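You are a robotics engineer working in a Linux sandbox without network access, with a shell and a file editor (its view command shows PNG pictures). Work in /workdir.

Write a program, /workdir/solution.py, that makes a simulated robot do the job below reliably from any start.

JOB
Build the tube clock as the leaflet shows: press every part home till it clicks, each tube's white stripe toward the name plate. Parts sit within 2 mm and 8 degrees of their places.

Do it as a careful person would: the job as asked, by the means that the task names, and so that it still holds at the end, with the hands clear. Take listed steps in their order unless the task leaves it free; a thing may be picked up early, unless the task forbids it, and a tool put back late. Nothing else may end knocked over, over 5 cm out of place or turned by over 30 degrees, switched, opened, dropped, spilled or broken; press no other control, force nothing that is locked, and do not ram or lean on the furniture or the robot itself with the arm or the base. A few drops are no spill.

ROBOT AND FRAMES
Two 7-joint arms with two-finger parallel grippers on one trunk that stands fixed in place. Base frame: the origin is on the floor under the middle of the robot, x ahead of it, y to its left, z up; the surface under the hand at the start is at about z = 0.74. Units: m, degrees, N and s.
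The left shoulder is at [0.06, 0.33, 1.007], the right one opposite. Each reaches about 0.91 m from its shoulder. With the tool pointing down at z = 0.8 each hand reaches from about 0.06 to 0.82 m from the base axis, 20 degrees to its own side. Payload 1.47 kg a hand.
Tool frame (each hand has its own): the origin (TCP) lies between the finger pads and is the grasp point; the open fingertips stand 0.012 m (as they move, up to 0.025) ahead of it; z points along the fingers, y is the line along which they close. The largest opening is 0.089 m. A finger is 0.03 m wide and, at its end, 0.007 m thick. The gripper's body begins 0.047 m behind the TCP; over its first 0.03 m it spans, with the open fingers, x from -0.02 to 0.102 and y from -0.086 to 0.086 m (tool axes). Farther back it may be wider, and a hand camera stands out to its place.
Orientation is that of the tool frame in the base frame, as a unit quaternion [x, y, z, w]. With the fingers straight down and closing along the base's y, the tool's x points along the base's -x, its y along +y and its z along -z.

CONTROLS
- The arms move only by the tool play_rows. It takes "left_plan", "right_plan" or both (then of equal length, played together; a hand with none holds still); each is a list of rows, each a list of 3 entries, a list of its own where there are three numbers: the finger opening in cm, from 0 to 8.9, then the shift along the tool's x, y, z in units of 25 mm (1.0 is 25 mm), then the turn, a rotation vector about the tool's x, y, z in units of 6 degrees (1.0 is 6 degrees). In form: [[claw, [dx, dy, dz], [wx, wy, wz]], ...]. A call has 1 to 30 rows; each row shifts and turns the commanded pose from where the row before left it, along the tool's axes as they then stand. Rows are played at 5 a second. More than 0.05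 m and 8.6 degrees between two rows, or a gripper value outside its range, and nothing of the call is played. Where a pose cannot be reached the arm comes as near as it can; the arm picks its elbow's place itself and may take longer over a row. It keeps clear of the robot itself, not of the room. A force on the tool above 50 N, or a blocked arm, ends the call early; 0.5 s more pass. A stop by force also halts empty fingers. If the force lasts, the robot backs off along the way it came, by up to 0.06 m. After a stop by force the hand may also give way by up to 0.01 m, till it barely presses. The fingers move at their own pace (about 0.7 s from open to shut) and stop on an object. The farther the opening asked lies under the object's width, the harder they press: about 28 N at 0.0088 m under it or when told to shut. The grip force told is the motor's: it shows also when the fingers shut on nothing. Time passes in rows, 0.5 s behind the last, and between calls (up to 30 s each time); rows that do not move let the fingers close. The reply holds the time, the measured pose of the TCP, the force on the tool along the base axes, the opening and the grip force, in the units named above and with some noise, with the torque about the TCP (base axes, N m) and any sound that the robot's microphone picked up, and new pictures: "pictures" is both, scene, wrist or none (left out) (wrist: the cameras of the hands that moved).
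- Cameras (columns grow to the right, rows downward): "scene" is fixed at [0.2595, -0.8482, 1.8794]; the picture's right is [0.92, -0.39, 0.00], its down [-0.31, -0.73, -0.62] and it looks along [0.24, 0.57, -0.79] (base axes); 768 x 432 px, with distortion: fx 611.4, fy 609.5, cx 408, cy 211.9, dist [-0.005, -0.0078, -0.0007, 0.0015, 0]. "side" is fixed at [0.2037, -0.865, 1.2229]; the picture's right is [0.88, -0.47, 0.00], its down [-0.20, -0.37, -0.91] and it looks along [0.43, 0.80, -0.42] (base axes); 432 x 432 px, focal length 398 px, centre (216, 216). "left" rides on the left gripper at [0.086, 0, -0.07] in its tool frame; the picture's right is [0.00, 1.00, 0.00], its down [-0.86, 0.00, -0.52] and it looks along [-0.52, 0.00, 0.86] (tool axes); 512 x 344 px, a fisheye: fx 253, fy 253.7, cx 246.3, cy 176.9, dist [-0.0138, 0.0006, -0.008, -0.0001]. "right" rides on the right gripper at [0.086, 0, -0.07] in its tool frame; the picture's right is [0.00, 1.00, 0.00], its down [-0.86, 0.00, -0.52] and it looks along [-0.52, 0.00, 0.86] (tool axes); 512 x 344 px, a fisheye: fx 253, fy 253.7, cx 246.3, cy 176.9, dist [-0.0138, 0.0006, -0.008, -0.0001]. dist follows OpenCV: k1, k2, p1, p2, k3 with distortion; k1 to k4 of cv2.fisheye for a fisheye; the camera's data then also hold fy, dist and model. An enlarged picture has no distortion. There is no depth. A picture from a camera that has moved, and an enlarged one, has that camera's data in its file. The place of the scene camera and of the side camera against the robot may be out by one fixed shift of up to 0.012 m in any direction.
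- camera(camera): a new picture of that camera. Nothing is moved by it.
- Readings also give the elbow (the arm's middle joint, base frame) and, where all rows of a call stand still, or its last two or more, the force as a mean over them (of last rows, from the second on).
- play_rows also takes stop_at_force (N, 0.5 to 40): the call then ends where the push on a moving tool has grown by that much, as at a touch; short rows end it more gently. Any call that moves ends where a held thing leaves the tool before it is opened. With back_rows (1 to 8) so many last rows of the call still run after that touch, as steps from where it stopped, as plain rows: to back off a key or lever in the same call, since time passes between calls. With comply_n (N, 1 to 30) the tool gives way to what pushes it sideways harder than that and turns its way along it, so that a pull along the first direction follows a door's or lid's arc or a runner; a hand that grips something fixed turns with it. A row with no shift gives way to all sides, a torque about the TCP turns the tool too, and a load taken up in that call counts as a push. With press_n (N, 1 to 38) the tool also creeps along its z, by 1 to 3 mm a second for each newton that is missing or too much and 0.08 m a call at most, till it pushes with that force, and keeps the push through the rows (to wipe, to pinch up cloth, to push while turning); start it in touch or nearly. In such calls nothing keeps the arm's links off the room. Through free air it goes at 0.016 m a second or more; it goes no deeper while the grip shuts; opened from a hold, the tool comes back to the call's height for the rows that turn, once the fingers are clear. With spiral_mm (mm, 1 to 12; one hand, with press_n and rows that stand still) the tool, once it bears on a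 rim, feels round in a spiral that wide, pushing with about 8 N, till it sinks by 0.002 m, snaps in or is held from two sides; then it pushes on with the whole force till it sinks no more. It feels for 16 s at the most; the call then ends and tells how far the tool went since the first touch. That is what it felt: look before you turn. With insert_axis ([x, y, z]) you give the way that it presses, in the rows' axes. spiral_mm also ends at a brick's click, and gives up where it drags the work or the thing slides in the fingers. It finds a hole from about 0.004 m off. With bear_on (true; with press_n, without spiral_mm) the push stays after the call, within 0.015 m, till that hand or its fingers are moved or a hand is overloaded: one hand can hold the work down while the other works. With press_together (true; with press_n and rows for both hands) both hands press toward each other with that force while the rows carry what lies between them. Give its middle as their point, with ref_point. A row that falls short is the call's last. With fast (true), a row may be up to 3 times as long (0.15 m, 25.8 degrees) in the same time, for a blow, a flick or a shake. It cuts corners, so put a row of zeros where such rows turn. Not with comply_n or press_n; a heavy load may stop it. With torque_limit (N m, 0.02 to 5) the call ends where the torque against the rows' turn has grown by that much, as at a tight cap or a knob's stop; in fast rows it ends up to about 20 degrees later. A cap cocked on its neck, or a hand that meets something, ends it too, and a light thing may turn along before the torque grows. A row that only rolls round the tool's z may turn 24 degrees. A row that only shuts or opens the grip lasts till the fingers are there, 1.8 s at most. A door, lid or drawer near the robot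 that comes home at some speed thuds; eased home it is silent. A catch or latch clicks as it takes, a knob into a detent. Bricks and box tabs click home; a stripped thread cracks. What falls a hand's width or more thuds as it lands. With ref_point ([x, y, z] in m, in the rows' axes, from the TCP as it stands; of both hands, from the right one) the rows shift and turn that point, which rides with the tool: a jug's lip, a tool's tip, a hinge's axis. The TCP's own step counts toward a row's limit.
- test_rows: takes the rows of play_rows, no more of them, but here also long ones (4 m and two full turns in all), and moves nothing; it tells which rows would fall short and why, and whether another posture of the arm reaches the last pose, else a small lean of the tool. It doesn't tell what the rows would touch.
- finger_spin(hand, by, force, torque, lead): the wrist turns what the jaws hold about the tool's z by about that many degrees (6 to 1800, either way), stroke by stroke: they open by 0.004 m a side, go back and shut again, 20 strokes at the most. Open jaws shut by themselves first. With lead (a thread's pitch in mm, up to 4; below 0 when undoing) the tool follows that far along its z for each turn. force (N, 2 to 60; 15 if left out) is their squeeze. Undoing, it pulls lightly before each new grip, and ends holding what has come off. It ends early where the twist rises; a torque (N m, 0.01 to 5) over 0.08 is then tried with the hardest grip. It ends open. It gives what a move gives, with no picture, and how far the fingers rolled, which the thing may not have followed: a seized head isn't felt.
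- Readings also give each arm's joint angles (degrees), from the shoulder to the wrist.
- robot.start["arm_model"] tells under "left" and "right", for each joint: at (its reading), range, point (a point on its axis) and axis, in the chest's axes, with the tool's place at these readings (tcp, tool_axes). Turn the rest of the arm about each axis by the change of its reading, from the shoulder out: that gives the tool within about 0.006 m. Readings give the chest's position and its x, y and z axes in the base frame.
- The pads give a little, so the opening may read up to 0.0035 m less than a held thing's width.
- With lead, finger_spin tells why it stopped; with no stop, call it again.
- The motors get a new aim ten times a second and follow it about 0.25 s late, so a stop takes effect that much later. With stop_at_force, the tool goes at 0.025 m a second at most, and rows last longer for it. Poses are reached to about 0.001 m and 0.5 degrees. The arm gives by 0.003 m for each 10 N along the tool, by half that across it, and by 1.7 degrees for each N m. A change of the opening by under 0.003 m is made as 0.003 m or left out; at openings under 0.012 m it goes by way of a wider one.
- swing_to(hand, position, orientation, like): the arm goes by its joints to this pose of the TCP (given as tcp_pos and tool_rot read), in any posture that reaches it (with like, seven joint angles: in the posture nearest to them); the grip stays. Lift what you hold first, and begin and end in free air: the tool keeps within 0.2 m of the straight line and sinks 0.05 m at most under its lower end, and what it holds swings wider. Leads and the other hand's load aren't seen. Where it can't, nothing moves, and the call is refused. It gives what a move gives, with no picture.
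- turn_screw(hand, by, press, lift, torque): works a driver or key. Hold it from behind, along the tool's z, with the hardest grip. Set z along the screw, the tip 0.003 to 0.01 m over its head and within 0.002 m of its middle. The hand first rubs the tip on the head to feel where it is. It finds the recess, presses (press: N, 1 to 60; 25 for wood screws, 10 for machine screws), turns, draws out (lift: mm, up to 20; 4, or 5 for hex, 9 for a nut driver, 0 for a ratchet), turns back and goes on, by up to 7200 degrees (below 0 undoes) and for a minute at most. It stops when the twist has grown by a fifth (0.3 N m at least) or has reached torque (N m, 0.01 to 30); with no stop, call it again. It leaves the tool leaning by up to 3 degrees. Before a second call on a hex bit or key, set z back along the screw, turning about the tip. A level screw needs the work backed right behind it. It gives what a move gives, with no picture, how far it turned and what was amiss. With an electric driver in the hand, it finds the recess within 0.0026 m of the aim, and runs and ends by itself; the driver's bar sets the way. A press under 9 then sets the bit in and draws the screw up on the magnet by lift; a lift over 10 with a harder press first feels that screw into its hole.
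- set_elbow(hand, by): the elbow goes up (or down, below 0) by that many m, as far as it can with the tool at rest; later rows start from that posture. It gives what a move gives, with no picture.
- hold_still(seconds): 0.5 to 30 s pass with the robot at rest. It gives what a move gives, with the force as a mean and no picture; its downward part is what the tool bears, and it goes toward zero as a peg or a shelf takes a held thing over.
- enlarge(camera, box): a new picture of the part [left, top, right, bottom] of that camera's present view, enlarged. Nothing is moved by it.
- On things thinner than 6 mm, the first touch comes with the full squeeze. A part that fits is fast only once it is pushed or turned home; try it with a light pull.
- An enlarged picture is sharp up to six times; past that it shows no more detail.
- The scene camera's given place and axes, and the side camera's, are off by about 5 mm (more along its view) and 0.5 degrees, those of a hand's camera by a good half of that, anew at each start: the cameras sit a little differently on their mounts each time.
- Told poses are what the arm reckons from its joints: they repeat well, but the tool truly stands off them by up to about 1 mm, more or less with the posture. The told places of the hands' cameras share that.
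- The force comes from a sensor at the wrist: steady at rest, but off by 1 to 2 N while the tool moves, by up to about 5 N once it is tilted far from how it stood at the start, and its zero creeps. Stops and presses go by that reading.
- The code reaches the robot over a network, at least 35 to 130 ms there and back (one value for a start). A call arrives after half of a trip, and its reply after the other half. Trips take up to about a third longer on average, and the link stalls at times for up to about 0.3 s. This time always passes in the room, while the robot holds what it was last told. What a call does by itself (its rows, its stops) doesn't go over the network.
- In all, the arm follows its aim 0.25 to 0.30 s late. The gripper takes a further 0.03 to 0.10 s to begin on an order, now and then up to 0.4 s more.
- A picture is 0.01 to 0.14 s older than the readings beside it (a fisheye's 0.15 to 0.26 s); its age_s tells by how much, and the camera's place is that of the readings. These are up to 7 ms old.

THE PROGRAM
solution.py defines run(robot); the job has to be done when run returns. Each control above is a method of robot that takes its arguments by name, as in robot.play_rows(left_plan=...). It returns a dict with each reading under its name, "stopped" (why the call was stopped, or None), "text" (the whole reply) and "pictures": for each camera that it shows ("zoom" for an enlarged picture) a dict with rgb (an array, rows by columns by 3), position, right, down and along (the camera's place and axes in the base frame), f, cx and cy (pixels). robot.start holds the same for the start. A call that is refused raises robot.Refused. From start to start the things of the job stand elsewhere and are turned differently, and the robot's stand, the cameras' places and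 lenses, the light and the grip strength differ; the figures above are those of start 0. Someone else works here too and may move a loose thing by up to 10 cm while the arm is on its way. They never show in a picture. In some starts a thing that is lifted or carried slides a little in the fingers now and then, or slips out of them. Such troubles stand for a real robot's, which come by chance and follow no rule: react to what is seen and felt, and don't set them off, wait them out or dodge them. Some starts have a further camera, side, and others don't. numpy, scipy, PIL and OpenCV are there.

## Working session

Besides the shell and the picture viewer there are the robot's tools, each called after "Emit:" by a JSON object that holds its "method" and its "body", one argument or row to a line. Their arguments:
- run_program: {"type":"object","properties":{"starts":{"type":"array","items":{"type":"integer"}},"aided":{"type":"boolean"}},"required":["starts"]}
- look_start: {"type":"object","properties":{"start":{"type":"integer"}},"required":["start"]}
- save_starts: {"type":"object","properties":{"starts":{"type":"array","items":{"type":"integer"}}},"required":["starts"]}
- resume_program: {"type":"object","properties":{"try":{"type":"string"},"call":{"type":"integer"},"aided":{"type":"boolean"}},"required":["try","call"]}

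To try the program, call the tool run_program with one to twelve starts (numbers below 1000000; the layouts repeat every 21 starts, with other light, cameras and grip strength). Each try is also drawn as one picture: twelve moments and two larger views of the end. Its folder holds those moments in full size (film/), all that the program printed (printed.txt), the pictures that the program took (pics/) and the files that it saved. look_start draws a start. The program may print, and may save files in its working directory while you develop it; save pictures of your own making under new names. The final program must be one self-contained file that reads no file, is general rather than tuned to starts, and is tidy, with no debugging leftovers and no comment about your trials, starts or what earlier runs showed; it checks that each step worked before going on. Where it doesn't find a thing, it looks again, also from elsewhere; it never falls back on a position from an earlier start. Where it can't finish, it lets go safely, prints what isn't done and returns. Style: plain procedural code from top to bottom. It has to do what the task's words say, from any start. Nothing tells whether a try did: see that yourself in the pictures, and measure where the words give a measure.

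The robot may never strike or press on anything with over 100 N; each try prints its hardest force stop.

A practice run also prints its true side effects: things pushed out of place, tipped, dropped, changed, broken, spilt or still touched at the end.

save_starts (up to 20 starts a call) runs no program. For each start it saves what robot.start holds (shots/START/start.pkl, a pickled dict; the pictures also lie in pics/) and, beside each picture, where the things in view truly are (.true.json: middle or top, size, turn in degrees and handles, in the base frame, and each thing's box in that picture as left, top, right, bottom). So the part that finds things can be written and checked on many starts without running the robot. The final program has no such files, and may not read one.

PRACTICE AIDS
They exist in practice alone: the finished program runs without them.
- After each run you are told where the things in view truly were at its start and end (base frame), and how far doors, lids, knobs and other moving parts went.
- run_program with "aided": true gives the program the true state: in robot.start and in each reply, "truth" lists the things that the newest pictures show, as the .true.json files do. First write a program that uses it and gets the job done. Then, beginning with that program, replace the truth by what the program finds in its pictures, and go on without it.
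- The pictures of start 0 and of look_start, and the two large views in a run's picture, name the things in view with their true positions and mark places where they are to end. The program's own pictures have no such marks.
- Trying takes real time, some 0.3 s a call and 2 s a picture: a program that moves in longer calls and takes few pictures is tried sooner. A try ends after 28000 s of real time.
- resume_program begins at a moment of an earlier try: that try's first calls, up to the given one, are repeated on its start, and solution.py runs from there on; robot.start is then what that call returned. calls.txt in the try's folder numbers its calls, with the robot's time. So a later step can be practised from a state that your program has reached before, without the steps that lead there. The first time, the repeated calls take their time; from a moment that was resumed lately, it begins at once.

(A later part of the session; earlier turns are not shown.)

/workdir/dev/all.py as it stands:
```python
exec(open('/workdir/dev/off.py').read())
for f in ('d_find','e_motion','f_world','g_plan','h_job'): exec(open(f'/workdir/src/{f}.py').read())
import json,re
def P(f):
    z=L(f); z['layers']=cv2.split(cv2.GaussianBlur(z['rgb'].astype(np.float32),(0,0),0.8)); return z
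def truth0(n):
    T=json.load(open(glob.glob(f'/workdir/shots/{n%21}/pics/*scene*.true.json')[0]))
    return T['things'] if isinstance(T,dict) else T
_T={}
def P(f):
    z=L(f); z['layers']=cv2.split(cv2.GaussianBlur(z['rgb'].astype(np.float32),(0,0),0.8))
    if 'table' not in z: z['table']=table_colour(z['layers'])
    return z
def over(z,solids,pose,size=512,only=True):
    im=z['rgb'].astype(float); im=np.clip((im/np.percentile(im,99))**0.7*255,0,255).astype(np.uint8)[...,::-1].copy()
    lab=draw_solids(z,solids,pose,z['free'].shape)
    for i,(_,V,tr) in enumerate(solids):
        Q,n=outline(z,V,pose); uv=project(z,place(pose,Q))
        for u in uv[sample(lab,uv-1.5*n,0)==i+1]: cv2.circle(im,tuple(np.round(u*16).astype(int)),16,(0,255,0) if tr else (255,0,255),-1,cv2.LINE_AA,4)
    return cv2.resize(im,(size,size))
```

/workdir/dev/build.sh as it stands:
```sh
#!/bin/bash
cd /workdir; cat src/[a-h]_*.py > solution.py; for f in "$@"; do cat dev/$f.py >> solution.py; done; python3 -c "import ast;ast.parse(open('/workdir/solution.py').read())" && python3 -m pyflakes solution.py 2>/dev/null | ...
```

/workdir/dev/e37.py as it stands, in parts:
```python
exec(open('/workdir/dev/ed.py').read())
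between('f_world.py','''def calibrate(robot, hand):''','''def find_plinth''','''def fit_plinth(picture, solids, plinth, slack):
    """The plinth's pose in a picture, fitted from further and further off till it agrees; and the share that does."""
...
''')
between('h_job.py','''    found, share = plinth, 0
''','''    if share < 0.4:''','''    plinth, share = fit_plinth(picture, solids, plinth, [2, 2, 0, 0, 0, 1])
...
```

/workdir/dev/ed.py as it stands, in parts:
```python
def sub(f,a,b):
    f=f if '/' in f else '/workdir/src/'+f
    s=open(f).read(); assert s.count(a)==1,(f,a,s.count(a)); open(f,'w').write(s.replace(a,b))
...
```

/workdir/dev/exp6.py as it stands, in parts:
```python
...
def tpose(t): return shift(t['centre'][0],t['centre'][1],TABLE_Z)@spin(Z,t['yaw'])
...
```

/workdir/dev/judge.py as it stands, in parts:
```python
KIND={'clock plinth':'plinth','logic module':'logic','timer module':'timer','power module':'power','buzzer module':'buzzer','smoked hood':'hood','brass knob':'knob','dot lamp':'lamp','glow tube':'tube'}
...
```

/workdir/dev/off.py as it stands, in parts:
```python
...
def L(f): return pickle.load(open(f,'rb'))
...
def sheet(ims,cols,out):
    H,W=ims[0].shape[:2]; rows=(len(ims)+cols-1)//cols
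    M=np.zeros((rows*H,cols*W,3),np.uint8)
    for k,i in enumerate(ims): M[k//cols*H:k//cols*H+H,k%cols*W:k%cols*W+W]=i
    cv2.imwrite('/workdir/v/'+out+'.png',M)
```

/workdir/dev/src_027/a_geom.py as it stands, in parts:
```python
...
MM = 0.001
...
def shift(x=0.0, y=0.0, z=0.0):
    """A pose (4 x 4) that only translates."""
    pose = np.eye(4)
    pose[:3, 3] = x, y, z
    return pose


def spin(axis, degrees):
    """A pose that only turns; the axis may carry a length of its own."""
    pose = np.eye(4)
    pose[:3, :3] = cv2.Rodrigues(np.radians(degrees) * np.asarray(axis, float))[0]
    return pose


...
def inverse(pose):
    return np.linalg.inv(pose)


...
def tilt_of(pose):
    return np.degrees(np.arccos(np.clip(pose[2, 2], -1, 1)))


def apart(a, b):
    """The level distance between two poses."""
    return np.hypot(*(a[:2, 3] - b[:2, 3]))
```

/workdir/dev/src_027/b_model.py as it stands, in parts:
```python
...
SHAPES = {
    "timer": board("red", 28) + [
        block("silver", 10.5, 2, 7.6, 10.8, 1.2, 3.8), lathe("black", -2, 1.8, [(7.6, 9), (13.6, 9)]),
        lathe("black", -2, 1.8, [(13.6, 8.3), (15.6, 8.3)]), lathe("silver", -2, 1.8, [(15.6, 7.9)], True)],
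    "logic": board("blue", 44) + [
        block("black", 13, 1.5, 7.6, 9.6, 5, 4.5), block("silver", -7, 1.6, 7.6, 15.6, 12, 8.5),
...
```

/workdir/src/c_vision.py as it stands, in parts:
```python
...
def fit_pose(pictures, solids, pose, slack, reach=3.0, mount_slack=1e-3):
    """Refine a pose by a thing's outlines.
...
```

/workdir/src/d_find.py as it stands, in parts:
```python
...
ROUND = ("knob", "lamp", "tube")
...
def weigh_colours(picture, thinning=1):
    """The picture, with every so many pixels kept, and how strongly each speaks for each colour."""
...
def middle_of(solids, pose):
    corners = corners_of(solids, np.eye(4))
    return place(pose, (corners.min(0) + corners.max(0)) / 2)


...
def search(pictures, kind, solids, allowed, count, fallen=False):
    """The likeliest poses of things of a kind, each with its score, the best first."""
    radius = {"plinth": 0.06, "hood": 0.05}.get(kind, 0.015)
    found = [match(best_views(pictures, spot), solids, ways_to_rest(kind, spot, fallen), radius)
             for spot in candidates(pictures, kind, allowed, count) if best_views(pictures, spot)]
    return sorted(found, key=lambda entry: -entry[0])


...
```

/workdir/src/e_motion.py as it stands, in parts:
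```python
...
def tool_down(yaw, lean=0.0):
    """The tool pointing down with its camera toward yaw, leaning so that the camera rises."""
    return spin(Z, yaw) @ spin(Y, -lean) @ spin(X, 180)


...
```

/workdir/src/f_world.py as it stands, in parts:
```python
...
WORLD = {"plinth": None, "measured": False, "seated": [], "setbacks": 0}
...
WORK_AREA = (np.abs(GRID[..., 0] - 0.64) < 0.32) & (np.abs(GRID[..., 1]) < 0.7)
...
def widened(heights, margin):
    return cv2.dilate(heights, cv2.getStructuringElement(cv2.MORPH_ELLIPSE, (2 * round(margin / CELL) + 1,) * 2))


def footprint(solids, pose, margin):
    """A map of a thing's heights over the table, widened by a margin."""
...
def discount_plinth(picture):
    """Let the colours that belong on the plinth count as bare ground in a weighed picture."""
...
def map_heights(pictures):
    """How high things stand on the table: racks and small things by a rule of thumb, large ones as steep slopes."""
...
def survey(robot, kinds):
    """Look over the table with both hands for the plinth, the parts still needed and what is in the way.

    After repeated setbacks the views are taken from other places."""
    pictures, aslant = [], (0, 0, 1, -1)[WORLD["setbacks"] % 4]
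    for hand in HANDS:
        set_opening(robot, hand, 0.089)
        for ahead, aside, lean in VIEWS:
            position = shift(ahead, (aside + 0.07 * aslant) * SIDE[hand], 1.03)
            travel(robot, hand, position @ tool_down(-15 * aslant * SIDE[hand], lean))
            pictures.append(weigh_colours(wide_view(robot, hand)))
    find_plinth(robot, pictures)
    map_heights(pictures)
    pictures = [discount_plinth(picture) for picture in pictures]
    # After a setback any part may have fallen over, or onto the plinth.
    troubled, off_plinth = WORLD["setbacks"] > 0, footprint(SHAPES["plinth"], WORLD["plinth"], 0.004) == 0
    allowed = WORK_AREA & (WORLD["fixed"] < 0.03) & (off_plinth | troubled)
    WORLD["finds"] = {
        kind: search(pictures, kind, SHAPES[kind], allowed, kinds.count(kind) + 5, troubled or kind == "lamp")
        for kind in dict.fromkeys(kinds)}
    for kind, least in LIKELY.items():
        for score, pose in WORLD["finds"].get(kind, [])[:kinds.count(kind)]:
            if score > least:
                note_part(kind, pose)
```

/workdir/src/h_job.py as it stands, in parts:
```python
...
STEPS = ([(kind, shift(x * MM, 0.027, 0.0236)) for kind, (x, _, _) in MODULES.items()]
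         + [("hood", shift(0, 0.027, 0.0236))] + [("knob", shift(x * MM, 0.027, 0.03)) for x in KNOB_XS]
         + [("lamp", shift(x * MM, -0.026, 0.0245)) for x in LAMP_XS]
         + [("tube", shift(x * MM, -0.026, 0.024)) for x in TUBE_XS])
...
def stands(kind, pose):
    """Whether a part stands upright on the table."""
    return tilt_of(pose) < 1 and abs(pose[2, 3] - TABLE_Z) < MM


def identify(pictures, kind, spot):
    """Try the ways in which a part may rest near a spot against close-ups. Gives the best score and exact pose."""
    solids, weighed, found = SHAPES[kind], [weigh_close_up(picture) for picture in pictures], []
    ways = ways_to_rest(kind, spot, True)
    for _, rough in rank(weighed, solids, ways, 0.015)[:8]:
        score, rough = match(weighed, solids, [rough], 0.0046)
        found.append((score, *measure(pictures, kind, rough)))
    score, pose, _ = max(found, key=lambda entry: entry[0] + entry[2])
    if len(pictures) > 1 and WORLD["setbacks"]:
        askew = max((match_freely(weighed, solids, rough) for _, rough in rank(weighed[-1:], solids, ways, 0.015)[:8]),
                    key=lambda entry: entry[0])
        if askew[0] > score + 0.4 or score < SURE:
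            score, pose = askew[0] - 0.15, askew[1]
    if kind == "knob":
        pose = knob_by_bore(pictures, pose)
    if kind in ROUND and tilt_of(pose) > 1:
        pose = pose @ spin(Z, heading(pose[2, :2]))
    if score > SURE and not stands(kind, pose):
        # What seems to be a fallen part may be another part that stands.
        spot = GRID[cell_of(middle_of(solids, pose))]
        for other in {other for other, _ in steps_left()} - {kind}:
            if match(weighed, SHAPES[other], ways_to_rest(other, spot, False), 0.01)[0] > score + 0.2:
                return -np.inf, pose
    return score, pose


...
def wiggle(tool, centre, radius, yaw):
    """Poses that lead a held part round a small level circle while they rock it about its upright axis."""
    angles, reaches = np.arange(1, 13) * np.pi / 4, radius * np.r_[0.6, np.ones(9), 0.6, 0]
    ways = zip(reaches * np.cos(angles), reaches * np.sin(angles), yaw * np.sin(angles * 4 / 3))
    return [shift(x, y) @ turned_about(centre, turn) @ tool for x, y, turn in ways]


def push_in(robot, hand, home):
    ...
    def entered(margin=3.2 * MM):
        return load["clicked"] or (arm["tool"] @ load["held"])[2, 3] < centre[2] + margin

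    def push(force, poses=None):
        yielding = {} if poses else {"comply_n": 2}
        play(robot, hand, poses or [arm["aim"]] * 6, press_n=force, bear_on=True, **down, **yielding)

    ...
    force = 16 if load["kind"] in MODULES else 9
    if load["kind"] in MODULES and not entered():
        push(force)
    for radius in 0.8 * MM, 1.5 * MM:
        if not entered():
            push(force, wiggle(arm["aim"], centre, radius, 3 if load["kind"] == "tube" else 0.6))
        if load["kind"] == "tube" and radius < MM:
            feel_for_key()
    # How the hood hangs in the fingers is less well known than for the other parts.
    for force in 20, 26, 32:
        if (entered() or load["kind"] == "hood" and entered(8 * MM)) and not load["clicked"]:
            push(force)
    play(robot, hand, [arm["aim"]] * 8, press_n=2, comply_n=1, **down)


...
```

View /workdir/v/a.png

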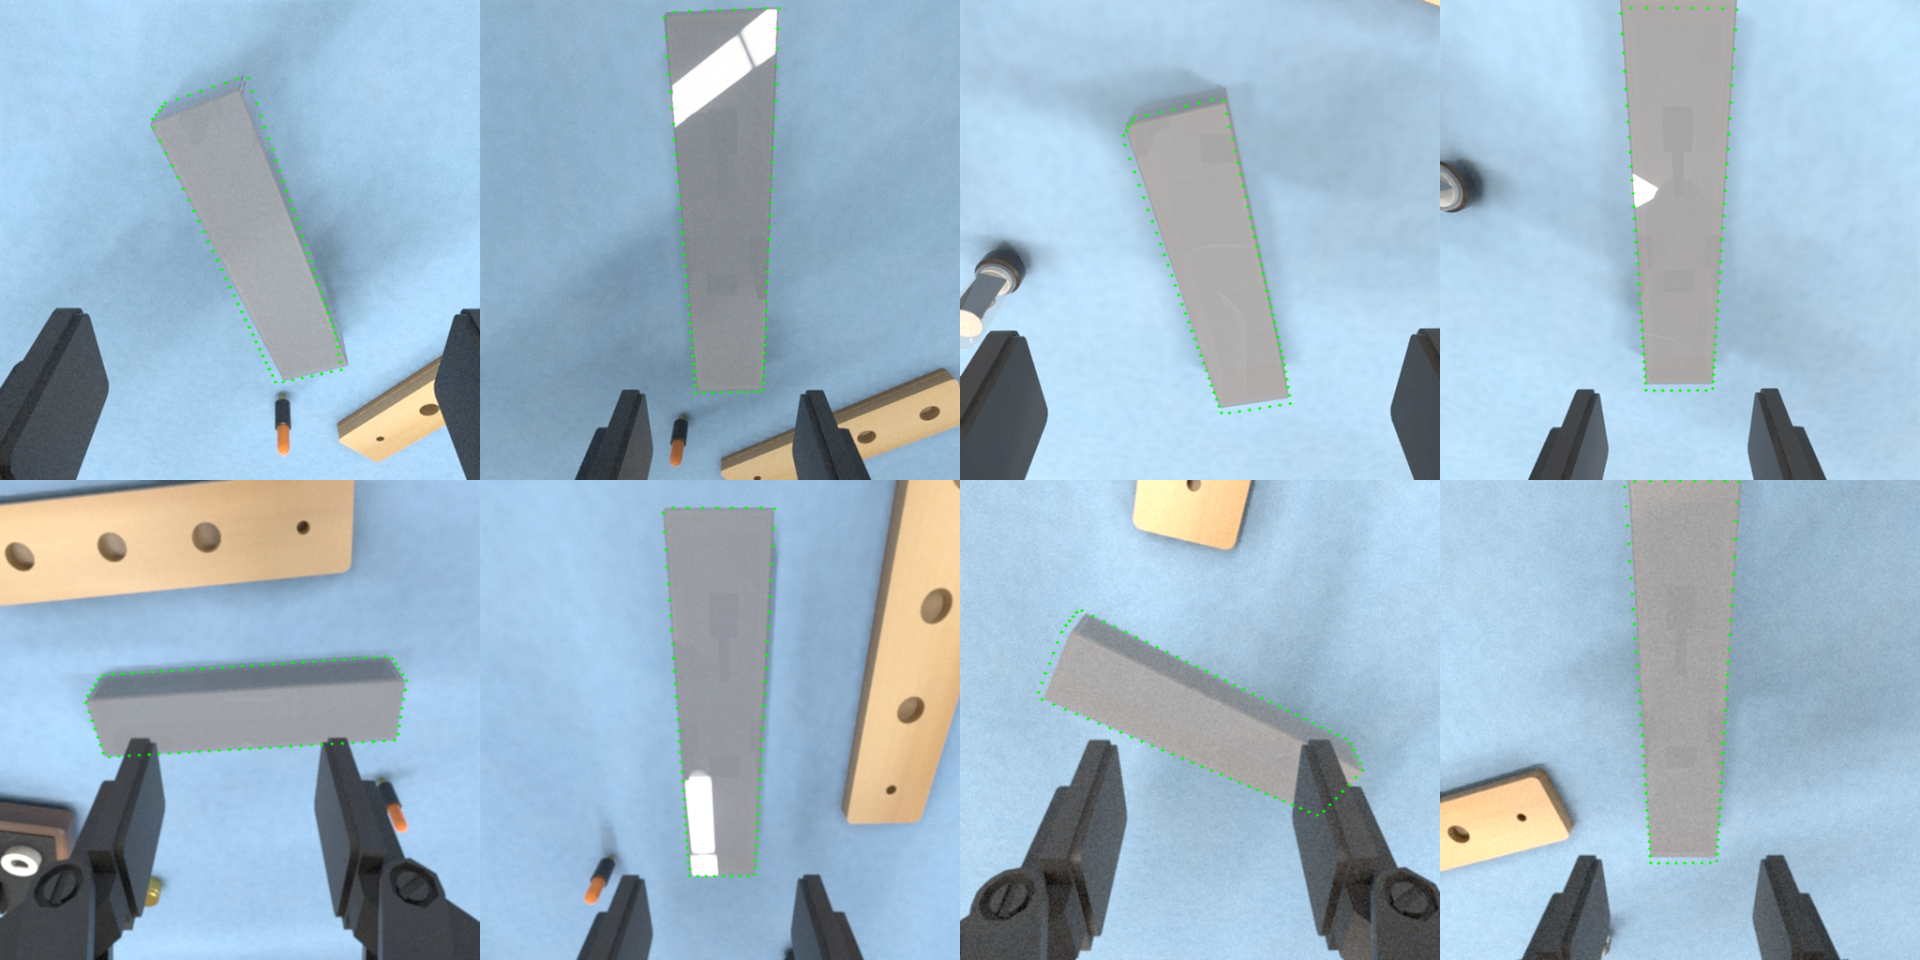

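```bash
cd /workdir; cat > dev/z3.py <<'E'
exec(open('/workdir/dev/all.py').read())
S=SHAPES['hood']; slack=[3,3,0,0,0,4]
def cur(z,p): return fit_pose([z],S,p,slack,2.5)[:2]
def wide(z,p): return fit_pose([z],S,p,slack,7)[:2]
def wide2(z,p):
    p=fit_pose([z],S,p,[6,6,0,0,0,4],8)[0]; return cur(z,p)
def multi(z,p):
    p=cur(z,p)[0]
    return max((cur(z,p@shift(x*MM)) for x in (0,-3,3,-6,6,-9,9)),key=lambda e:e[1])
def multi2(z,p):
    return max((fit_pose([z],S,p@shift(x*MM),slack,4)[:2] for x in (0,-4,4,-8,8)),key=lambda e:e[1])
half=int(sys.argv[1])
for d in sorted(glob.glob('/workdir/runs/02[3-9]_start*'))[half::2]:
    if not glob.glob(d+'/*pick_hood.pkl'): continue
    n0=int(d.split('start')[1])
    if n0%21==20: continue
    t=[t for t in truth0(n0) if t['name']=='smoked hood'][0]; T=tpose(t)
    n=int(sorted(glob.glob(d+'/*pick_hood.pkl'))[0].split('/')[-1][:3])
    ms=[re.search(r'ident (\S+) #(\d+) \[(.*)\] yaw (\S+) tilt (\d+)',l) for l in open(d+'/log.txt') if '#%d '%(n-1) in l and 'ident' in l]
    if not ms: continue
    m=ms[0]; pose=shift(*np.array(m[3].split(),float)*MM)@spin(Z,float(m[4]))
    if apart(pose,T)>0.02 or int(m[5]): continue
    zs=[P(glob.glob(d+'/%03d_*.pkl'%(n+k))[0]) for k in (-1,0)]
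    out=d[-11:]
    for f in cur,wide,wide2,multi,multi2:
        p=pose; out+=' |'
        for z in zs:
            p,s=f(z,p); e=(inverse(T)@p)[:3,3]*1000; out+=' %4.1f(%.2f)'%(e[0],s)
    print(out,flush=True)
E
time (python3 dev/z3.py 0 > /tmp/z1a.txt 2>&1 &  python3 dev/z3.py 1 > /tmp/z1b.txt 2>&1; wait); cat /tmp/z1[ab].txt | sort
```

```text
/023_start1 | -4.5(0.65) -4.5(0.70) | -4.5(0.65) -4.5(0.70) | -0.4(0.85)  0.7(0.89) | -0.4(0.85)  4.3(0.90) | -0.4(0.85)  4.3(0.90)
/023_start4 |  0.1(0.62) -0.1(0.66) |  0.1(0.62) -0.1(0.66) |  0.1(0.62) -0.1(0.66) | -5.8(0.69) -3.7(0.71) | -7.5(0.69) -3.8(0.70)
/023_start7 | -0.7(0.79)  0.4(0.87) | -0.7(0.79)  0.4(0.87) | -0.7(0.79)  0.4(0.87) | -0.7(0.79)  0.4(0.87) | -0.7(0.79)  0.4(0.87)
/023_start9 |  0.2(0.75) -0.4(0.80) |  0.2(0.75) -0.4(0.80) |  1.2(0.79) -0.4(0.80) |  0.2(0.75)  0.9(0.81) |  0.2(0.75)  8.2(0.80)
/024_start3 | -0.4(0.84)  0.0(0.65) | -0.4(0.85)  0.0(0.65) | -0.4(0.84)  0.0(0.65) | -0.4(0.84)  4.4(0.72) | -0.4(0.84)  4.2(0.72)
/024_start9 | -6.3(0.15) -6.7(0.21) | -6.5(0.72) -6.4(0.72) | -6.5(0.71) -6.4(0.72) |  2.2(0.76)  0.6(0.92) |  0.1(0.75)  0.5(0.92)
/025_start3 | -0.8(0.81) -0.1(0.64) | -0.8(0.81) -0.1(0.64) | -0.8(0.81) -0.1(0.62) | -0.8(0.81)  4.6(0.70) | -0.8(0.81) -0.1(0.64)
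/025_start9 | -2.9(0.75) -2.9(0.74) | -2.9(0.75) -0.5(0.84) | -0.2(0.75)  0.8(0.82) |  1.3(0.83)  0.8(0.82) |  1.3(0.83)  9.3(0.83)
/026_start3 | -0.8(0.75)  0.2(0.60) | -0.8(0.74)  0.2(0.59) | -0.7(0.76)  0.2(0.60) | -0.7(0.75)  4.7(0.63) | -0.8(0.75)  7.2(0.63)
/026_start7 |  0.0(0.66)  0.3(0.86) |  0.0(0.66)  0.3(0.86) |  0.0(0.66)  0.3(0.86) |  0.0(0.66)  0.3(0.86) |  0.0(0.66)  0.3(0.86)
/027_start3 | -0.2(0.79) -0.1(0.65) | -0.2(0.79) -0.1(0.65) | -0.2(0.79) -0.1(0.65) |  3.2(0.83)  4.3(0.75) |  3.2(0.83)  4.3(0.68)
/027_start7 | -0.0(0.75)  0.1(0.87) | -0.0(0.73)  0.1(0.87) | -0.0(0.75)  0.1(0.87) | -0.0(0.75)  0.1(0.87) | -0.0(0.80)  0.1(0.87)
023_start12 |  3.7(0.70)  3.7(0.70) |  3.8(0.70)  3.7(0.70) |  7.0(0.71)  7.6(0.69) | -0.4(0.78) -1.3(0.90) | -0.7(0.75) -1.3(0.90)
023_start13 |  0.4(0.49) -1.6(0.52) |  0.4(0.49) -1.7(0.52) |  0.4(0.49) -1.7(0.52) |  0.4(0.49) -1.7(0.52) |  0.4(0.49) -1.7(0.54)
024_start12 | -0.8(0.75)  0.2(0.81) | -0.8(0.76)  0.2(0.81) | -0.8(0.75) -1.6(0.81) | -0.8(0.75)  0.2(0.81) | -0.8(0.75)  0.2(0.81)
024_start13 |  0.3(0.50) -1.3(0.55) |  0.3(0.50) -1.3(0.55) |  0.3(0.50) -1.3(0.55) |  0.3(0.50) -1.3(0.55) |  0.3(0.50) -1.3(0.55)
025_start12 | -0.9(0.85)  0.1(0.81) | -0.9(0.85)  0.1(0.81) | -0.9(0.85)  0.1(0.81) | -0.9(0.85) -5.4(0.85) | -0.9(0.85) -5.3(0.85)
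025_start13 | -1.1(0.30) -1.0(0.58) | -1.2(0.59) -1.0(0.58) | -1.2(0.37) -1.0(0.58) | -1.2(0.57) -1.0(0.58) | -1.2(0.57) -1.0(0.58)
026_start12 | -1.0(0.78) -0.9(0.78) | -1.0(0.78)  0.2(0.80) | -1.0(0.78)  0.3(0.80) | -1.0(0.78) -3.9(0.81) | -1.0(0.78)  0.2(0.80)
026_start13 | -1.0(0.46) -1.3(0.54) | -1.0(0.46) -1.3(0.54) | -1.0(0.46) -1.3(0.54) |  0.4(0.51) -1.3(0.54) |  0.4(0.51) -1.3(0.54)
027_start12 | -1.4(0.76) -1.3(0.80) | -1.4(0.76)  0.2(0.79) | -1.4(0.76)  0.2(0.79) |  7.2(0.78) -1.3(0.80) |  7.1(0.78)  0.2(0.79)
027_start13 | -1.2(0.36) -1.5(0.52) | -1.2(0.34) -1.5(0.52) | -1.2(0.37) -1.5(0.52) | -7.6(0.63) -1.6(0.52) | -5.7(0.45) -1.5(0.52)
028_start14 |  0.6(0.51)  0.2(0.66) |  0.6(0.51)  0.2(0.66) |  0.6(0.51)  0.2(0.66) |  0.6(0.51)  0.2(0.66) |  0.6(0.51)  0.2(0.66)
028_start16 | -0.9(0.39) -1.2(0.61) | -0.9(0.39) -1.2(0.61) | -1.5(0.39) -1.2(0.61) | -1.5(0.40) -1.2(0.61) | -0.9(0.39) -1.2(0.61)
028_start17 | -1.6(0.76) -1.7(0.88) | -1.6(0.76) -1.7(0.88) | -1.6(0.76) -1.7(0.88) | -8.1(0.78) -1.7(0.88) | -8.2(0.78) -1.7(0.88)
028_start19 |  0.8(0.89)  1.6(0.60) |  0.8(0.89)  1.6(0.60) |  4.8(0.62)  1.6(0.60) |  0.8(0.89)  1.6(0.60) |  0.8(0.89)  1.6(0.60)
028_start24 | -1.0(0.68) -1.2(0.74) | -1.0(0.68) -1.2(0.74) | -1.0(0.68) -1.2(0.74) | -1.0(0.68)  4.1(0.74) | -1.0(0.68)  3.7(0.78)
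028_start42 | -0.8(0.78) -0.3(0.70) | -0.8(0.78) -0.3(0.70) | -0.8(0.78) -0.3(0.70) | -0.8(0.78)  3.7(0.70) | -0.8(0.78)  3.7(0.70)
028_start44 |  0.2(0.75) -0.9(0.96) |  0.2(0.75) -0.9(0.96) |  0.2(0.75) -0.9(0.96) |  0.2(0.75) -0.7(0.96) |  0.2(0.75) -0.8(0.96)
028_start46 |  0.2(0.73) -0.6(0.60) |  0.2(0.75) -0.5(0.60) |  0.2(0.73) -0.6(0.60) |  0.2(0.73) -4.3(0.63) |  0.2(0.75) -4.3(0.65)
028_start50 |  0.9(0.89)  1.0(0.88) |  0.9(0.89)  1.0(0.88) |  4.8(0.89)  1.0(0.88) |  0.9(0.89)  1.0(0.88) |  0.9(0.89)  1.0(0.88)
028_start52 | -0.6(0.52) -1.3(0.58) | -0.6(0.52) -1.3(0.60) | -0.6(0.52) -1.4(0.60) | -0.6(0.52) -5.1(0.61) | -0.6(0.52) -5.1(0.61)
028_start53 | -5.4(0.59) -5.7(0.83) | -5.4(0.59) -5.7(0.86) | -5.4(0.59) -6.2(0.83) |  0.6(0.68)  0.8(0.96) |  0.5(0.65)  0.8(0.96)
029_start43 | -0.4(0.75)  0.0(0.93) | -0.4(0.74)  0.0(0.93) | -0.4(0.75)  0.0(0.93) | -0.4(0.75)  4.0(0.93) | -0.4(0.75)  4.0(0.93)
029_start44 |  0.1(0.79) -1.0(0.97) |  0.1(0.78) -1.0(0.97) |  0.1(0.79) -1.1(0.97) |  0.1(0.79) -1.1(0.97) |  0.1(0.78) -1.0(0.97)
029_start45 | -0.3(0.16)  0.1(0.59) |  0.1(0.15)  1.0(0.62) |  0.4(0.62)  1.0(0.68) |  1.5(0.21)  1.0(0.67) |  2.9(0.17)  1.2(0.62)
029_start47 | -0.6(0.88) -0.1(0.76) | -0.6(0.88)  0.5(0.79) | -0.6(0.88)  0.5(0.79) | -0.6(0.88)  0.5(0.79) | -0.6(0.88)  0.5(0.79)
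029_start48 |  4.3(0.28)  4.3(0.79) |  4.3(0.28)  4.3(0.79) |  7.5(0.40)  7.9(0.71) |  7.5(0.40) -0.5(0.93) | -0.4(0.85) -0.5(0.93)
029_start49 | -3.6(0.50) -3.6(0.50) | -0.4(0.63)  0.9(0.67) | -0.4(0.64)  1.0(0.71) | -0.4(0.68)  1.2(0.70) | -0.4(0.66)  0.9(0.70)
029_start50 |  0.8(0.87)  0.9(0.90) |  0.8(0.87)  0.9(0.90) |  4.7(0.89)  0.9(0.90) |  4.7(0.90)  0.9(0.90) |  4.7(0.89)  0.9(0.90)
029_start54 |  0.4(0.90)  0.3(0.88) |  0.4(0.90)  0.3(0.88) |  0.4(0.90)  0.3(0.88) |  0.4(0.90)  0.3(0.88) |  0.4(0.90)  0.3(0.88)
029_start55 | -0.0(0.50) -0.0(0.55) | -0.0(0.50) -0.0(0.55) | -0.0(0.50) -0.0(0.55) | -0.0(0.50) -0.0(0.55) | -0.0(0.50) -0.0(0.55)
029_start57 |  0.2(0.87) -0.6(0.75) |  0.2(0.87) -0.6(0.75) |  0.2(0.87) -0.6(0.75) |  0.2(0.87) -0.6(0.75) |  0.2(0.87) -0.6(0.75)
029_start60 |  0.9(0.63)  1.3(0.63) |  0.9(0.65)  1.3(0.63) |  0.9(0.63)  1.3(0.63) |  7.0(0.69)  4.9(0.66) | -3.4(0.70)  5.0(0.66)
real	0m10.796s
user	0m21.018s
sys	0m0.154s
```

```bash
cd /workdir; cat > dev/z4.py <<'E'
exec(open('/workdir/dev/all.py').read())
S=SHAPES['hood']; ims=[]
half=int(sys.argv[1])
for d in sorted(glob.glob('/workdir/runs/02[3-9]_start*'))[half::2]:
    if not glob.glob(d+'/*grip_hood.pkl'): continue
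    n0=int(d.split('start')[1])
    t=[t for t in truth0(n0) if t['name']=='smoked hood'][0]; T=tpose(t)
    f=sorted(glob.glob(d+'/*grip_hood.pkl'))[0]; z=P(f)
    pose=z['tool']@inverse(shift(0,0,0.02889)@tool_down(0))
    if apart(pose,T)>0.02 or tilt_of(pose)>3: continue
    out=d[-11:]+' start %4.1f'%((inverse(T)@pose)[0,3]*1000)
    for reach,sl in (8,[6,1,1,0,0,0]),(8,[8,1,0,0,0,0.5]):
        out+=' |'
        for x in -5,0,5:
            p,s,_=fit_pose([z],S,pose@shift(x*MM),sl,reach); e=(inverse(T)@p)[:3,3]*1000; out+=' %4.1f(%.2f)'%(e[0],s)
    print(out,flush=True); ims.append(over(z,S,p,380))
if half: sheet(ims[-10:],5,'a')
E
time (python3 dev/z4.py 0 > /tmp/z1a.txt 2>&1 &  python3 dev/z4.py 1 > /tmp/z1b.txt 2>&1; wait); cat /tmp/z1[ab].txt | sort
```

```text
/023_start1 start  0.3 |  0.0(0.85)  0.0(0.85)  6.7(0.67) |  0.1(0.77)  0.1(0.79)  3.9(0.65)
/023_start4 start  0.2 |  0.3(0.80)  0.3(0.80) -5.5(0.42) |  0.3(0.55)  0.3(0.55) -0.8(0.51)
/023_start7 start -0.1 | -0.9(0.54) -0.9(0.55)  1.8(0.47) | -0.9(0.50) -0.9(0.50)  2.4(0.47)
/023_start9 start -0.4 | -4.0(0.44) -0.2(0.87)  3.4(0.52) | -3.0(0.56) -0.3(0.63)  3.5(0.48)
/024_start3 start  0.2 | -0.3(0.51) -0.2(0.53)  3.6(0.42) | -0.3(0.53) -0.3(0.53)  3.9(0.35)
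/024_start9 start  0.8 | -2.7(0.44) -0.1(0.78)  3.8(0.44) | -0.2(0.71) -0.2(0.75)  3.8(0.48)
/025_start3 start -0.2 | -0.7(0.60) -0.4(0.49)  3.6(0.44) | -0.7(0.49) -0.4(0.42)  3.3(0.43)
/025_start9 start -2.3 | -5.6(0.41) -0.3(0.61) -0.3(0.63) | -5.6(0.43) -0.3(0.61) -0.3(0.61)
/026_start3 start  0.2 | -0.6(0.76) -0.6(0.76)  2.4(0.57) | -0.6(0.56) -0.6(0.56)  2.3(0.50)
/026_start7 start -0.1 | -1.1(0.62) -1.1(0.62)  1.2(0.58) | -1.1(0.59) -1.1(0.59)  1.2(0.69)
/027_start3 start  1.2 | -1.6(0.39)  0.2(0.56)  6.2(0.28) | -1.6(0.48)  0.1(0.61)  6.5(0.42)
/027_start7 start  0.2 | -1.0(0.68) -1.0(0.68)  2.1(0.58) | -1.0(0.61) -1.0(0.61)  2.1(0.55)
023_start13 start -2.0 |  0.0(0.49)  0.0(0.49) -4.1(0.50) |  0.0(0.51)  0.0(0.51) -4.0(0.50)
024_start12 start  0.7 |  1.1(0.54) -0.0(0.54) -5.6(0.38) |  1.1(0.45)  1.0(0.45) -5.5(0.33)
024_start13 start -1.0 |  0.6(0.39) -0.4(0.45) -4.5(0.41) | -0.4(0.48) -0.4(0.48) -4.5(0.47)
025_start12 start -0.4 |  2.3(0.48)  0.1(0.36) -5.8(0.35) |  2.3(0.41)  0.1(0.34) -5.8(0.33)
025_start13 start  0.2 |  6.2(0.34) -0.1(0.51) -3.4(0.49) |  6.3(0.34) -0.1(0.47) -3.4(0.49)
026_start12 start  0.4 |  1.3(0.50)  0.9(0.62) -5.9(0.56) |  1.0(0.39)  0.9(0.38) -5.9(0.38)
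026_start13 start -0.8 | -0.3(0.38) -0.3(0.38) -3.7(0.33) | -0.4(0.50) -0.4(0.54) -3.7(0.50)
027_start12 start -1.8 |  2.5(0.49) -0.1(0.55) -6.5(0.25) |  2.5(0.44) -0.1(0.42) -6.5(0.23)
027_start13 start -0.2 |  4.9(0.35) -0.2(0.78) -1.3(0.58) | -0.2(0.47) -0.2(0.49) -1.6(0.47)
028_start14 start  0.4 |  2.5(0.46)  0.4(0.62) -2.1(0.42) |  0.4(0.58)  0.4(0.58)  0.4(0.58)
028_start16 start -1.2 |  1.8(0.41) -1.1(0.45) -5.6(0.28) |  1.8(0.41) -1.0(0.47) -3.7(0.37)
028_start17 start -1.7 | -3.5(0.49) -3.3(0.51)  2.3(0.44) | -3.4(0.50) -3.4(0.52) -0.8(0.74)
028_start24 start -0.2 | -0.9(0.75) -0.9(0.75)  1.0(0.53) | -1.0(0.38) -1.0(0.36)  1.3(0.44)
028_start42 start -0.7 | -1.9(0.46) -0.2(0.71)  0.8(0.43) | -0.2(0.80) -0.2(0.80) -0.1(0.75)
028_start44 start  0.1 |  3.3(0.36)  0.7(0.49) -2.8(0.48) |  2.4(0.43) -1.8(0.56) -1.8(0.60)
028_start46 start  1.9 |  7.2(0.29)  0.2(0.46) -5.2(0.53) |  7.1(0.32)  0.2(0.42) -2.6(0.40)
028_start50 start  0.7 |  0.8(0.50)  0.7(0.50) -3.7(0.34) |  0.9(0.58)  0.9(0.58) -3.5(0.47)
028_start52 start -1.1 | -0.2(0.80) -0.3(0.80) -2.2(0.54) | -0.2(0.46) -0.3(0.46) -2.6(0.42)
028_start53 start  1.1 | -0.6(0.56) -0.6(0.56)  3.5(0.54) | -0.6(0.41) -0.6(0.41)  3.6(0.50)
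029_start43 start  0.2 |  0.2(0.78)  0.2(0.76)  4.1(0.66) |  0.2(0.78)  0.2(0.78)  4.1(0.63)
029_start44 start -0.4 |  3.7(0.31)  0.5(0.32) -2.2(0.42) |  3.7(0.35) -2.5(0.47) -2.6(0.46)
029_start45 start  0.2 | -0.2(0.57) -0.2(0.66)  4.5(0.44) | -0.2(0.69) -0.2(0.69)  2.3(0.59)
029_start47 start  0.6 |  3.0(0.55)  0.5(0.80) -1.5(0.40) |  3.0(0.41)  0.6(0.49) -1.6(0.40)
029_start48 start  4.7 | 10.4(0.46)  0.9(0.78)  0.9(0.78) | 10.6(0.31)  0.9(0.51)  0.9(0.51)
029_start49 start  0.9 | -1.3(0.34) -1.3(0.34)  4.6(0.42) | -1.3(0.35) -1.3(0.35)  4.0(0.40)
029_start50 start  0.9 |  1.3(0.62)  1.3(0.62) -5.8(0.51) |  1.3(0.60)  1.3(0.60) -6.2(0.47)
029_start54 start  0.2 |  2.0(0.49)  0.5(0.65) -0.7(0.49) |  0.5(0.39)  0.5(0.39) -4.5(0.31)
029_start55 start -0.3 |  0.5(0.80)  0.5(0.80) -1.9(0.42) |  0.6(0.54)  0.6(0.55) -1.5(0.42)
029_start57 start -0.6 |  0.1(0.96)  0.1(0.96) -0.3(0.87) |  0.1(0.66)  0.1(0.66) -1.3(0.75)
029_start60 start  1.2 |  0.7(0.71)  0.7(0.71)  3.9(0.47) |  0.6(0.55)  0.7(0.50)  4.7(0.40)
real	0m3.179s
user	0m5.737s
sys	0m0.366s
```

View /workdir/v/a.png

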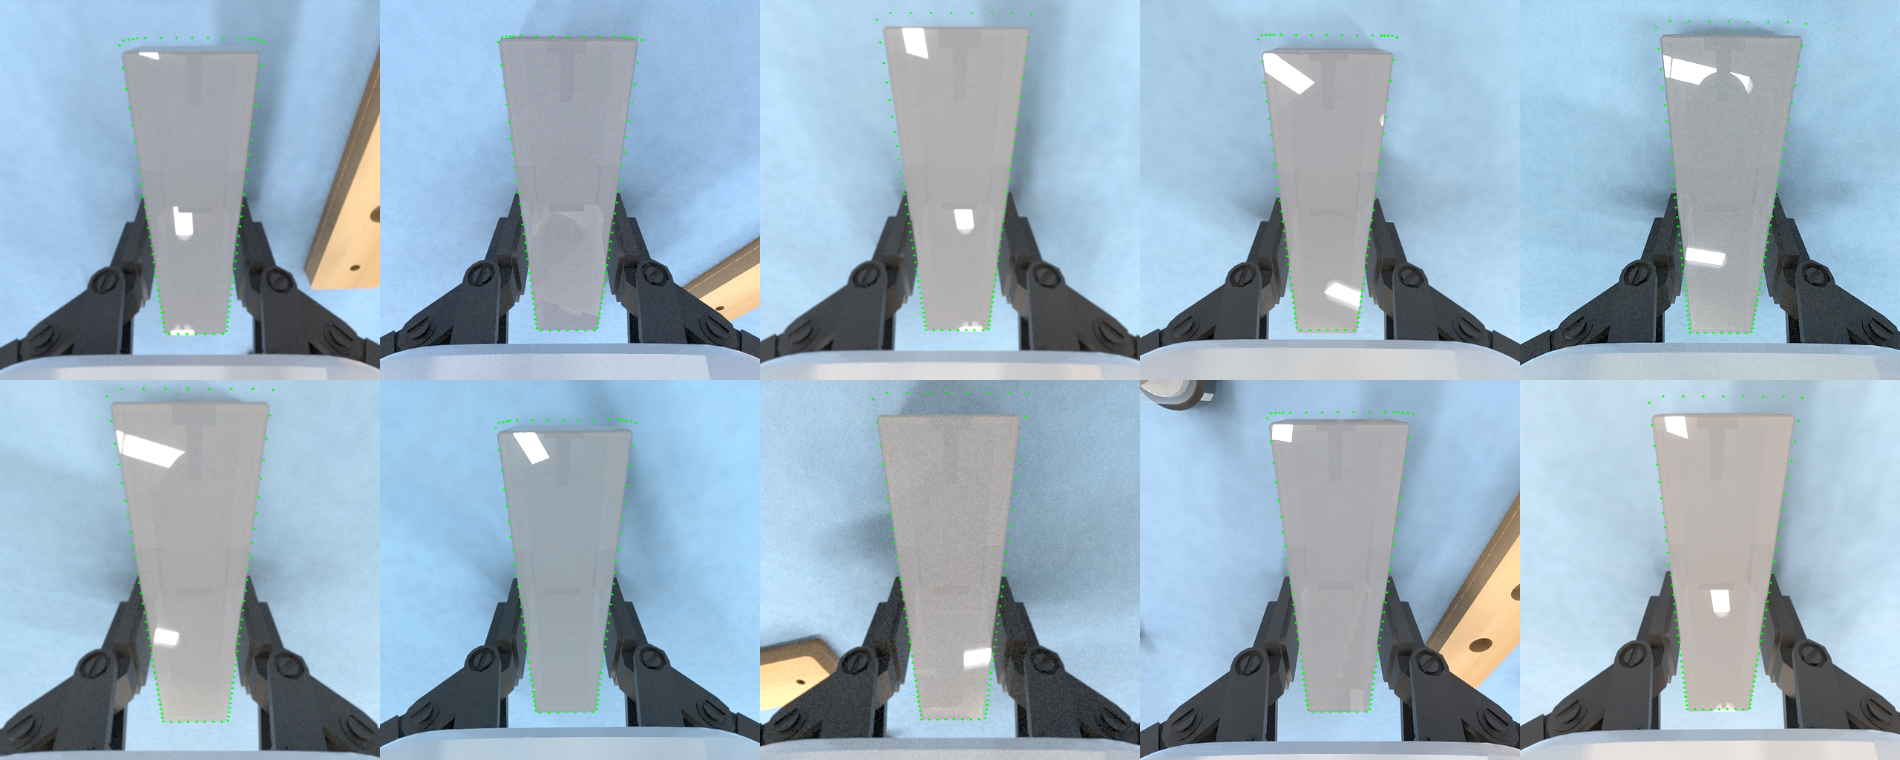

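```bash
cd /workdir; cat > dev/e38.py <<'E'
exec(open('/workdir/dev/ed.py').read())
sub('h_job.py','''    # How the hood hangs in the fingers is less well known than for the other parts.
    for force in 20, 26, 32:
        if (entered() or load["kind"] == "hood" and entered(8 * MM)) and not load["clicked"]:
            push(force)
''','''    for firm in 20, 26, 32:
        # How the hood hangs in the fingers is less well known than for the other parts.
        if load["clicked"] or not (entered() or load["kind"] == "hood" and entered(8 * MM)):
            break
        # A long part may have sunk at one end only; a wider circle lets the other end drop in.
        if firm == 32 and load["kind"] not in ROUND:
            push(force, wiggle(arm["aim"], centre, 2.5 * MM, 0.6))
        push(firm)
''')
sub('h_job.py','''    score, pose, _ = max(found, key=lambda entry: entry[0] + entry[2])
''','''    score, pose, share = max(found, key=lambda entry: entry[0] + entry[2])
    if share < 0.4 and stands(kind, pose):
        score -= 0.5
''')
sub('f_world.py','''    # After a setback any part may have fallen over, or onto the plinth.
    troubled, off_plinth = WORLD["setbacks"] > 0, footprint(SHAPES["plinth"], WORLD["plinth"], 0.004) == 0
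    allowed = WORK_AREA & (WORLD["fixed"] < 0.03) & (off_plinth | troubled)
''','''    # After a setback any part may have fallen over, onto the plinth or against something large.
    troubled, off_plinth = WORLD["setbacks"] > 0, footprint(SHAPES["plinth"], WORLD["plinth"], 0.004) == 0
    in_the_open = off_plinth & (widened(WORLD["fixed"].astype(np.float32), 0.014) < 0.03)
    allowed = WORK_AREA & (WORLD["fixed"] < 0.03) & (in_the_open | troubled)
''')
E
python3 dev/e38.py; ls dev/*.py | tr '\n' ' '; grep -l "map_heights" dev/*.py
```

```text
dev/a1.py dev/all.py dev/b1.py dev/c1.py dev/col.py dev/drop.py dev/ds.py dev/e30.py dev/e31.py dev/e32.py dev/e33.py dev/e34.py dev/e35.py dev/e36.py dev/e37.py dev/e38.py dev/ed.py dev/embed.py dev/exp1.py dev/exp2.py dev/exp3.py dev/exp4.py dev/exp5.py dev/exp6.py dev/g1.py dev/g2.py dev/g3.py dev/h1.py dev/h2.py dev/h3.py dev/h4.py dev/hold.py dev/i1.py dev/judge.py dev/k2.py dev/k3.py dev/k4.py dev/kin.py dev/lib0.py dev/log.py dev/m1.py dev/meas.py dev/mont.py dev/o1.py dev/o2.py dev/o3.py dev/o4.py dev/off.py dev/p1.py dev/p2.py dev/p2p.py dev/pairs.py dev/r1.py dev/s1.py dev/s2.py dev/s3.py dev/s4.py dev/skip.py dev/sq.py dev/state.py dev/t1.py dev/t2.py dev/t3.py dev/t4.py dev/t5.py dev/t6.py dev/t7.py dev/t8.py dev/t9.py dev/v.py dev/w1.py dev/w2.py dev/w3.py dev/w4.py dev/x1.py dev/x2.py dev/y1.py dev/y2.py dev/y3.py dev/y4.py dev/y5.py dev/z1.py dev/z2.py dev/z3.py dev/z4.py dev/ds.py
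dev/e31.py
dev/e34.py
dev/p1.py
dev/p2.py
```

```bash
cd /workdir; cat > dev/z5.py <<'E'
exec(open('/workdir/dev/all.py').read())
half=int(sys.argv[1])
for d in sorted(glob.glob('/workdir/runs/02[89]_start*'))[half::2]:
    ex=sorted(glob.glob(d+'/*examin*.pkl'))
    if not ex: continue
    n0=int(d.split('start')[1]); T=truth0(n0)
    WORLD.update(plinth=L(ex[0])['plinth'],seated=[],setbacks=0)
    pictures=[weigh_colours(P(f)) for f in sorted(glob.glob(d+'/*wide.pkl'))[:8]]
    map_heights(pictures); pictures=[discount_plinth(p) for p in pictures]
    off_plinth=footprint(SHAPES["plinth"], WORLD["plinth"], 0.004) == 0
    allowed=WORK_AREA&off_plinth & (widened(WORLD["fixed"].astype(np.float32), 0.014) < 0.03)
    kinds=[k for k,_ in STEPS]; out=d[-11:]
    for kind in dict.fromkeys(kinds):
        finds=search(pictures,kind,SHAPES[kind],allowed,kinds.count(kind)+5,kind=='lamp')
        ts=[np.array(t['centre'][:2]) for t in T if KIND.get(t['name'])==kind]
        good=[max([s for s,p in finds if np.hypot(*(middle_of(SHAPES[kind],p)[:2]-c))<0.02],default=-9) for c in ts]
        bad=[(s,middle_of(SHAPES[kind],p)[:2]) for s,p in finds if min(np.hypot(*(middle_of(SHAPES[kind],p)[:2]-c)) for c in ts)>0.02]
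        out+=' %s %.1f/%.1f'%(kind[:2],min(good),bad[0][0] if bad else -9)
        if bad and bad[0][0]>min(good): out+='!!(%.2f,%.2f)'%tuple(bad[0][1])
    print(out,flush=True)
E
time (python3 dev/z5.py 0 > /tmp/z1a.txt 2>&1 &  python3 dev/z5.py 1 > /tmp/z1b.txt 2>&1; wait); cat /tmp/z1[ab].txt | sort
```

```text
028_start14 ti 0.1/-0.3 lo 0.7/-0.2 bu -0.4/-0.6 po 0.2/-0.6 ho 1.2/-0.7 kn 0.9/0.8 la -0.2/-0.9 tu 0.3/-0.6
028_start16 ti 0.1/-0.5 lo 0.3/-0.6 bu -0.5/-0.6 po 0.1/-0.7 ho 1.3/-0.4 kn 0.9/0.7 la -0.4/-0.5 tu 0.5/-0.2
028_start17 ti -0.2/-0.5 lo 0.2/-0.7 bu -0.2/-0.5 po 0.3/-0.5 ho 1.1/-0.4 kn 0.8/0.7 la -0.2/-0.9 tu 0.6/-0.6
028_start19 ti 0.3/-0.3 lo 0.8/-0.5 bu -0.2/-0.6 po 0.1/-0.3 ho 1.5/-0.4 kn 0.9/0.7 la -0.1/-0.8 tu 0.8/-0.6
028_start24 ti 0.2/-0.2 lo 0.8/-0.6 bu -0.1/-0.6 po 0.2/-0.4 ho 1.4/-0.7 kn 1.0/0.8 la -0.1/-0.8 tu 0.8/-0.7
028_start42 ti 0.1/-0.3 lo 0.6/-0.6 bu -0.3/-0.6 po 0.5/-0.5 ho 1.3/-0.7 kn 0.8/0.8 la -0.1/-0.9 tu 0.6/-0.4
028_start44 ti 0.4/-0.3 lo 0.5/-0.6 bu -0.2/-0.6 po 0.2/-0.5 ho 1.2/-0.8 kn 0.8/0.5 la -0.4/-0.9 tu 0.6/-0.4
028_start46 ti 0.1/-0.4 lo 0.5/-0.6 bu -0.4/-0.6 po 0.2/-0.5 ho 1.3/-0.4 kn 0.8/0.9!!(0.69,-0.03) la -0.2/-0.9 tu 0.5/-0.6
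028_start50 ti 0.2/-0.2 lo 0.7/-0.5 bu -0.3/-0.6 po 0.4/-0.5 ho 1.4/-0.7 kn 0.9/1.0!!(0.45,0.02) la -0.2/-0.7 tu 0.5/-0.6
028_start52 ti 0.4/-0.2 lo 0.7/-0.5 bu -0.4/-0.6 po 0.4/-0.5 ho 0.9/-0.6 kn 0.9/0.8 la -0.2/-0.9 tu 0.8/-0.1
028_start53 ti 0.1/-0.5 lo 0.4/-0.5 bu -0.3/-0.5 po 0.0/-0.5 ho 1.0/-0.5 kn 0.9/0.6 la -0.1/-0.8 tu 0.6/-0.4
029_start43 ti 0.2/-0.4 lo 0.5/-0.6 bu -0.3/-0.6 po 0.2/-0.5 ho 0.7/-0.3 kn 0.9/0.9 la -0.1/-0.9 tu 0.6/-0.3
029_start44 ti 0.4/-0.3 lo 0.6/-0.6 bu -0.2/-0.5 po 0.2/-0.5 ho 1.2/-0.7 kn 0.9/0.6 la -0.4/-0.7 tu 0.6/-0.4
029_start45 ti 0.1/-0.2 lo 0.6/-0.5 bu -0.2/-0.4 po 0.2/-0.5 ho 1.0/-0.6 kn 0.8/0.9!!(0.45,0.27) la -0.3/-0.9 tu 0.7/-0.5
029_start47 ti 0.2/-0.4 lo 0.4/-0.5 bu -0.5/-0.7 po 0.4/-0.5 ho 1.4/-0.4 kn 0.7/0.9!!(0.60,0.20) la -0.2/-0.9 tu 0.6/-0.5
029_start48 ti 0.4/-0.4 lo 0.5/-0.3 bu -0.2/-0.6 po 0.4/-0.5 ho 1.1/-0.3 kn 0.9/0.6 la -0.1/-0.9 tu 0.7/-0.5
029_start49 ti 0.1/-0.3 lo 0.5/-0.6 bu -0.5/-0.6 po -0.0/-0.5 ho 1.4/-0.5 kn 0.8/0.7 la -0.3/-0.9 tu 0.8/-0.4
029_start50 ti 0.3/-0.2 lo 0.7/-0.5 bu -0.3/-0.6 po 0.3/-0.5 ho 1.4/-0.7 kn 0.9/0.9!!(0.45,0.02) la -0.2/-0.8 tu 0.5/-0.6
029_start54 ti 0.3/-0.3 lo 0.6/-0.5 bu -0.4/-0.5 po 0.3/-0.5 ho 1.1/-0.7 kn 0.8/0.9!!(0.42,0.13) la -0.4/-0.9 tu 0.7/-0.4
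029_start55 ti 0.1/-0.3 lo 0.6/-0.5 bu -0.2/-0.6 po 0.5/-0.3 ho 1.4/-0.7 kn 0.9/0.7 la -0.1/-0.9 tu 0.5/-0.5
029_start57 ti 0.5/-0.2 lo 0.8/-0.5 bu -0.4/-0.6 po 0.3/-0.5 ho 0.9/-0.8 kn 0.8/0.7 la -0.3/-0.9 tu 0.6/0.0
029_start60 ti 0.1/-0.3 lo 0.8/-0.6 bu -0.2/-0.4 po 0.3/-0.4 ho 1.4/-0.7 kn 0.9/0.9!!(0.67,-0.07) la 0.1/-0.9 tu 0.6/-0.4
real	3m15.058s
user	6m25.255s
sys	0m1.470s
```

```bash
cd /workdir; awk 'length>120{print FILENAME": "FNR}' src/*.py; dev/build.sh log judge; df -h /workdir | tail -1; du -sh runs
```

```text
1645 solution.py
/dev/vda        252G   16G   66G  20% /
14G	runs
```

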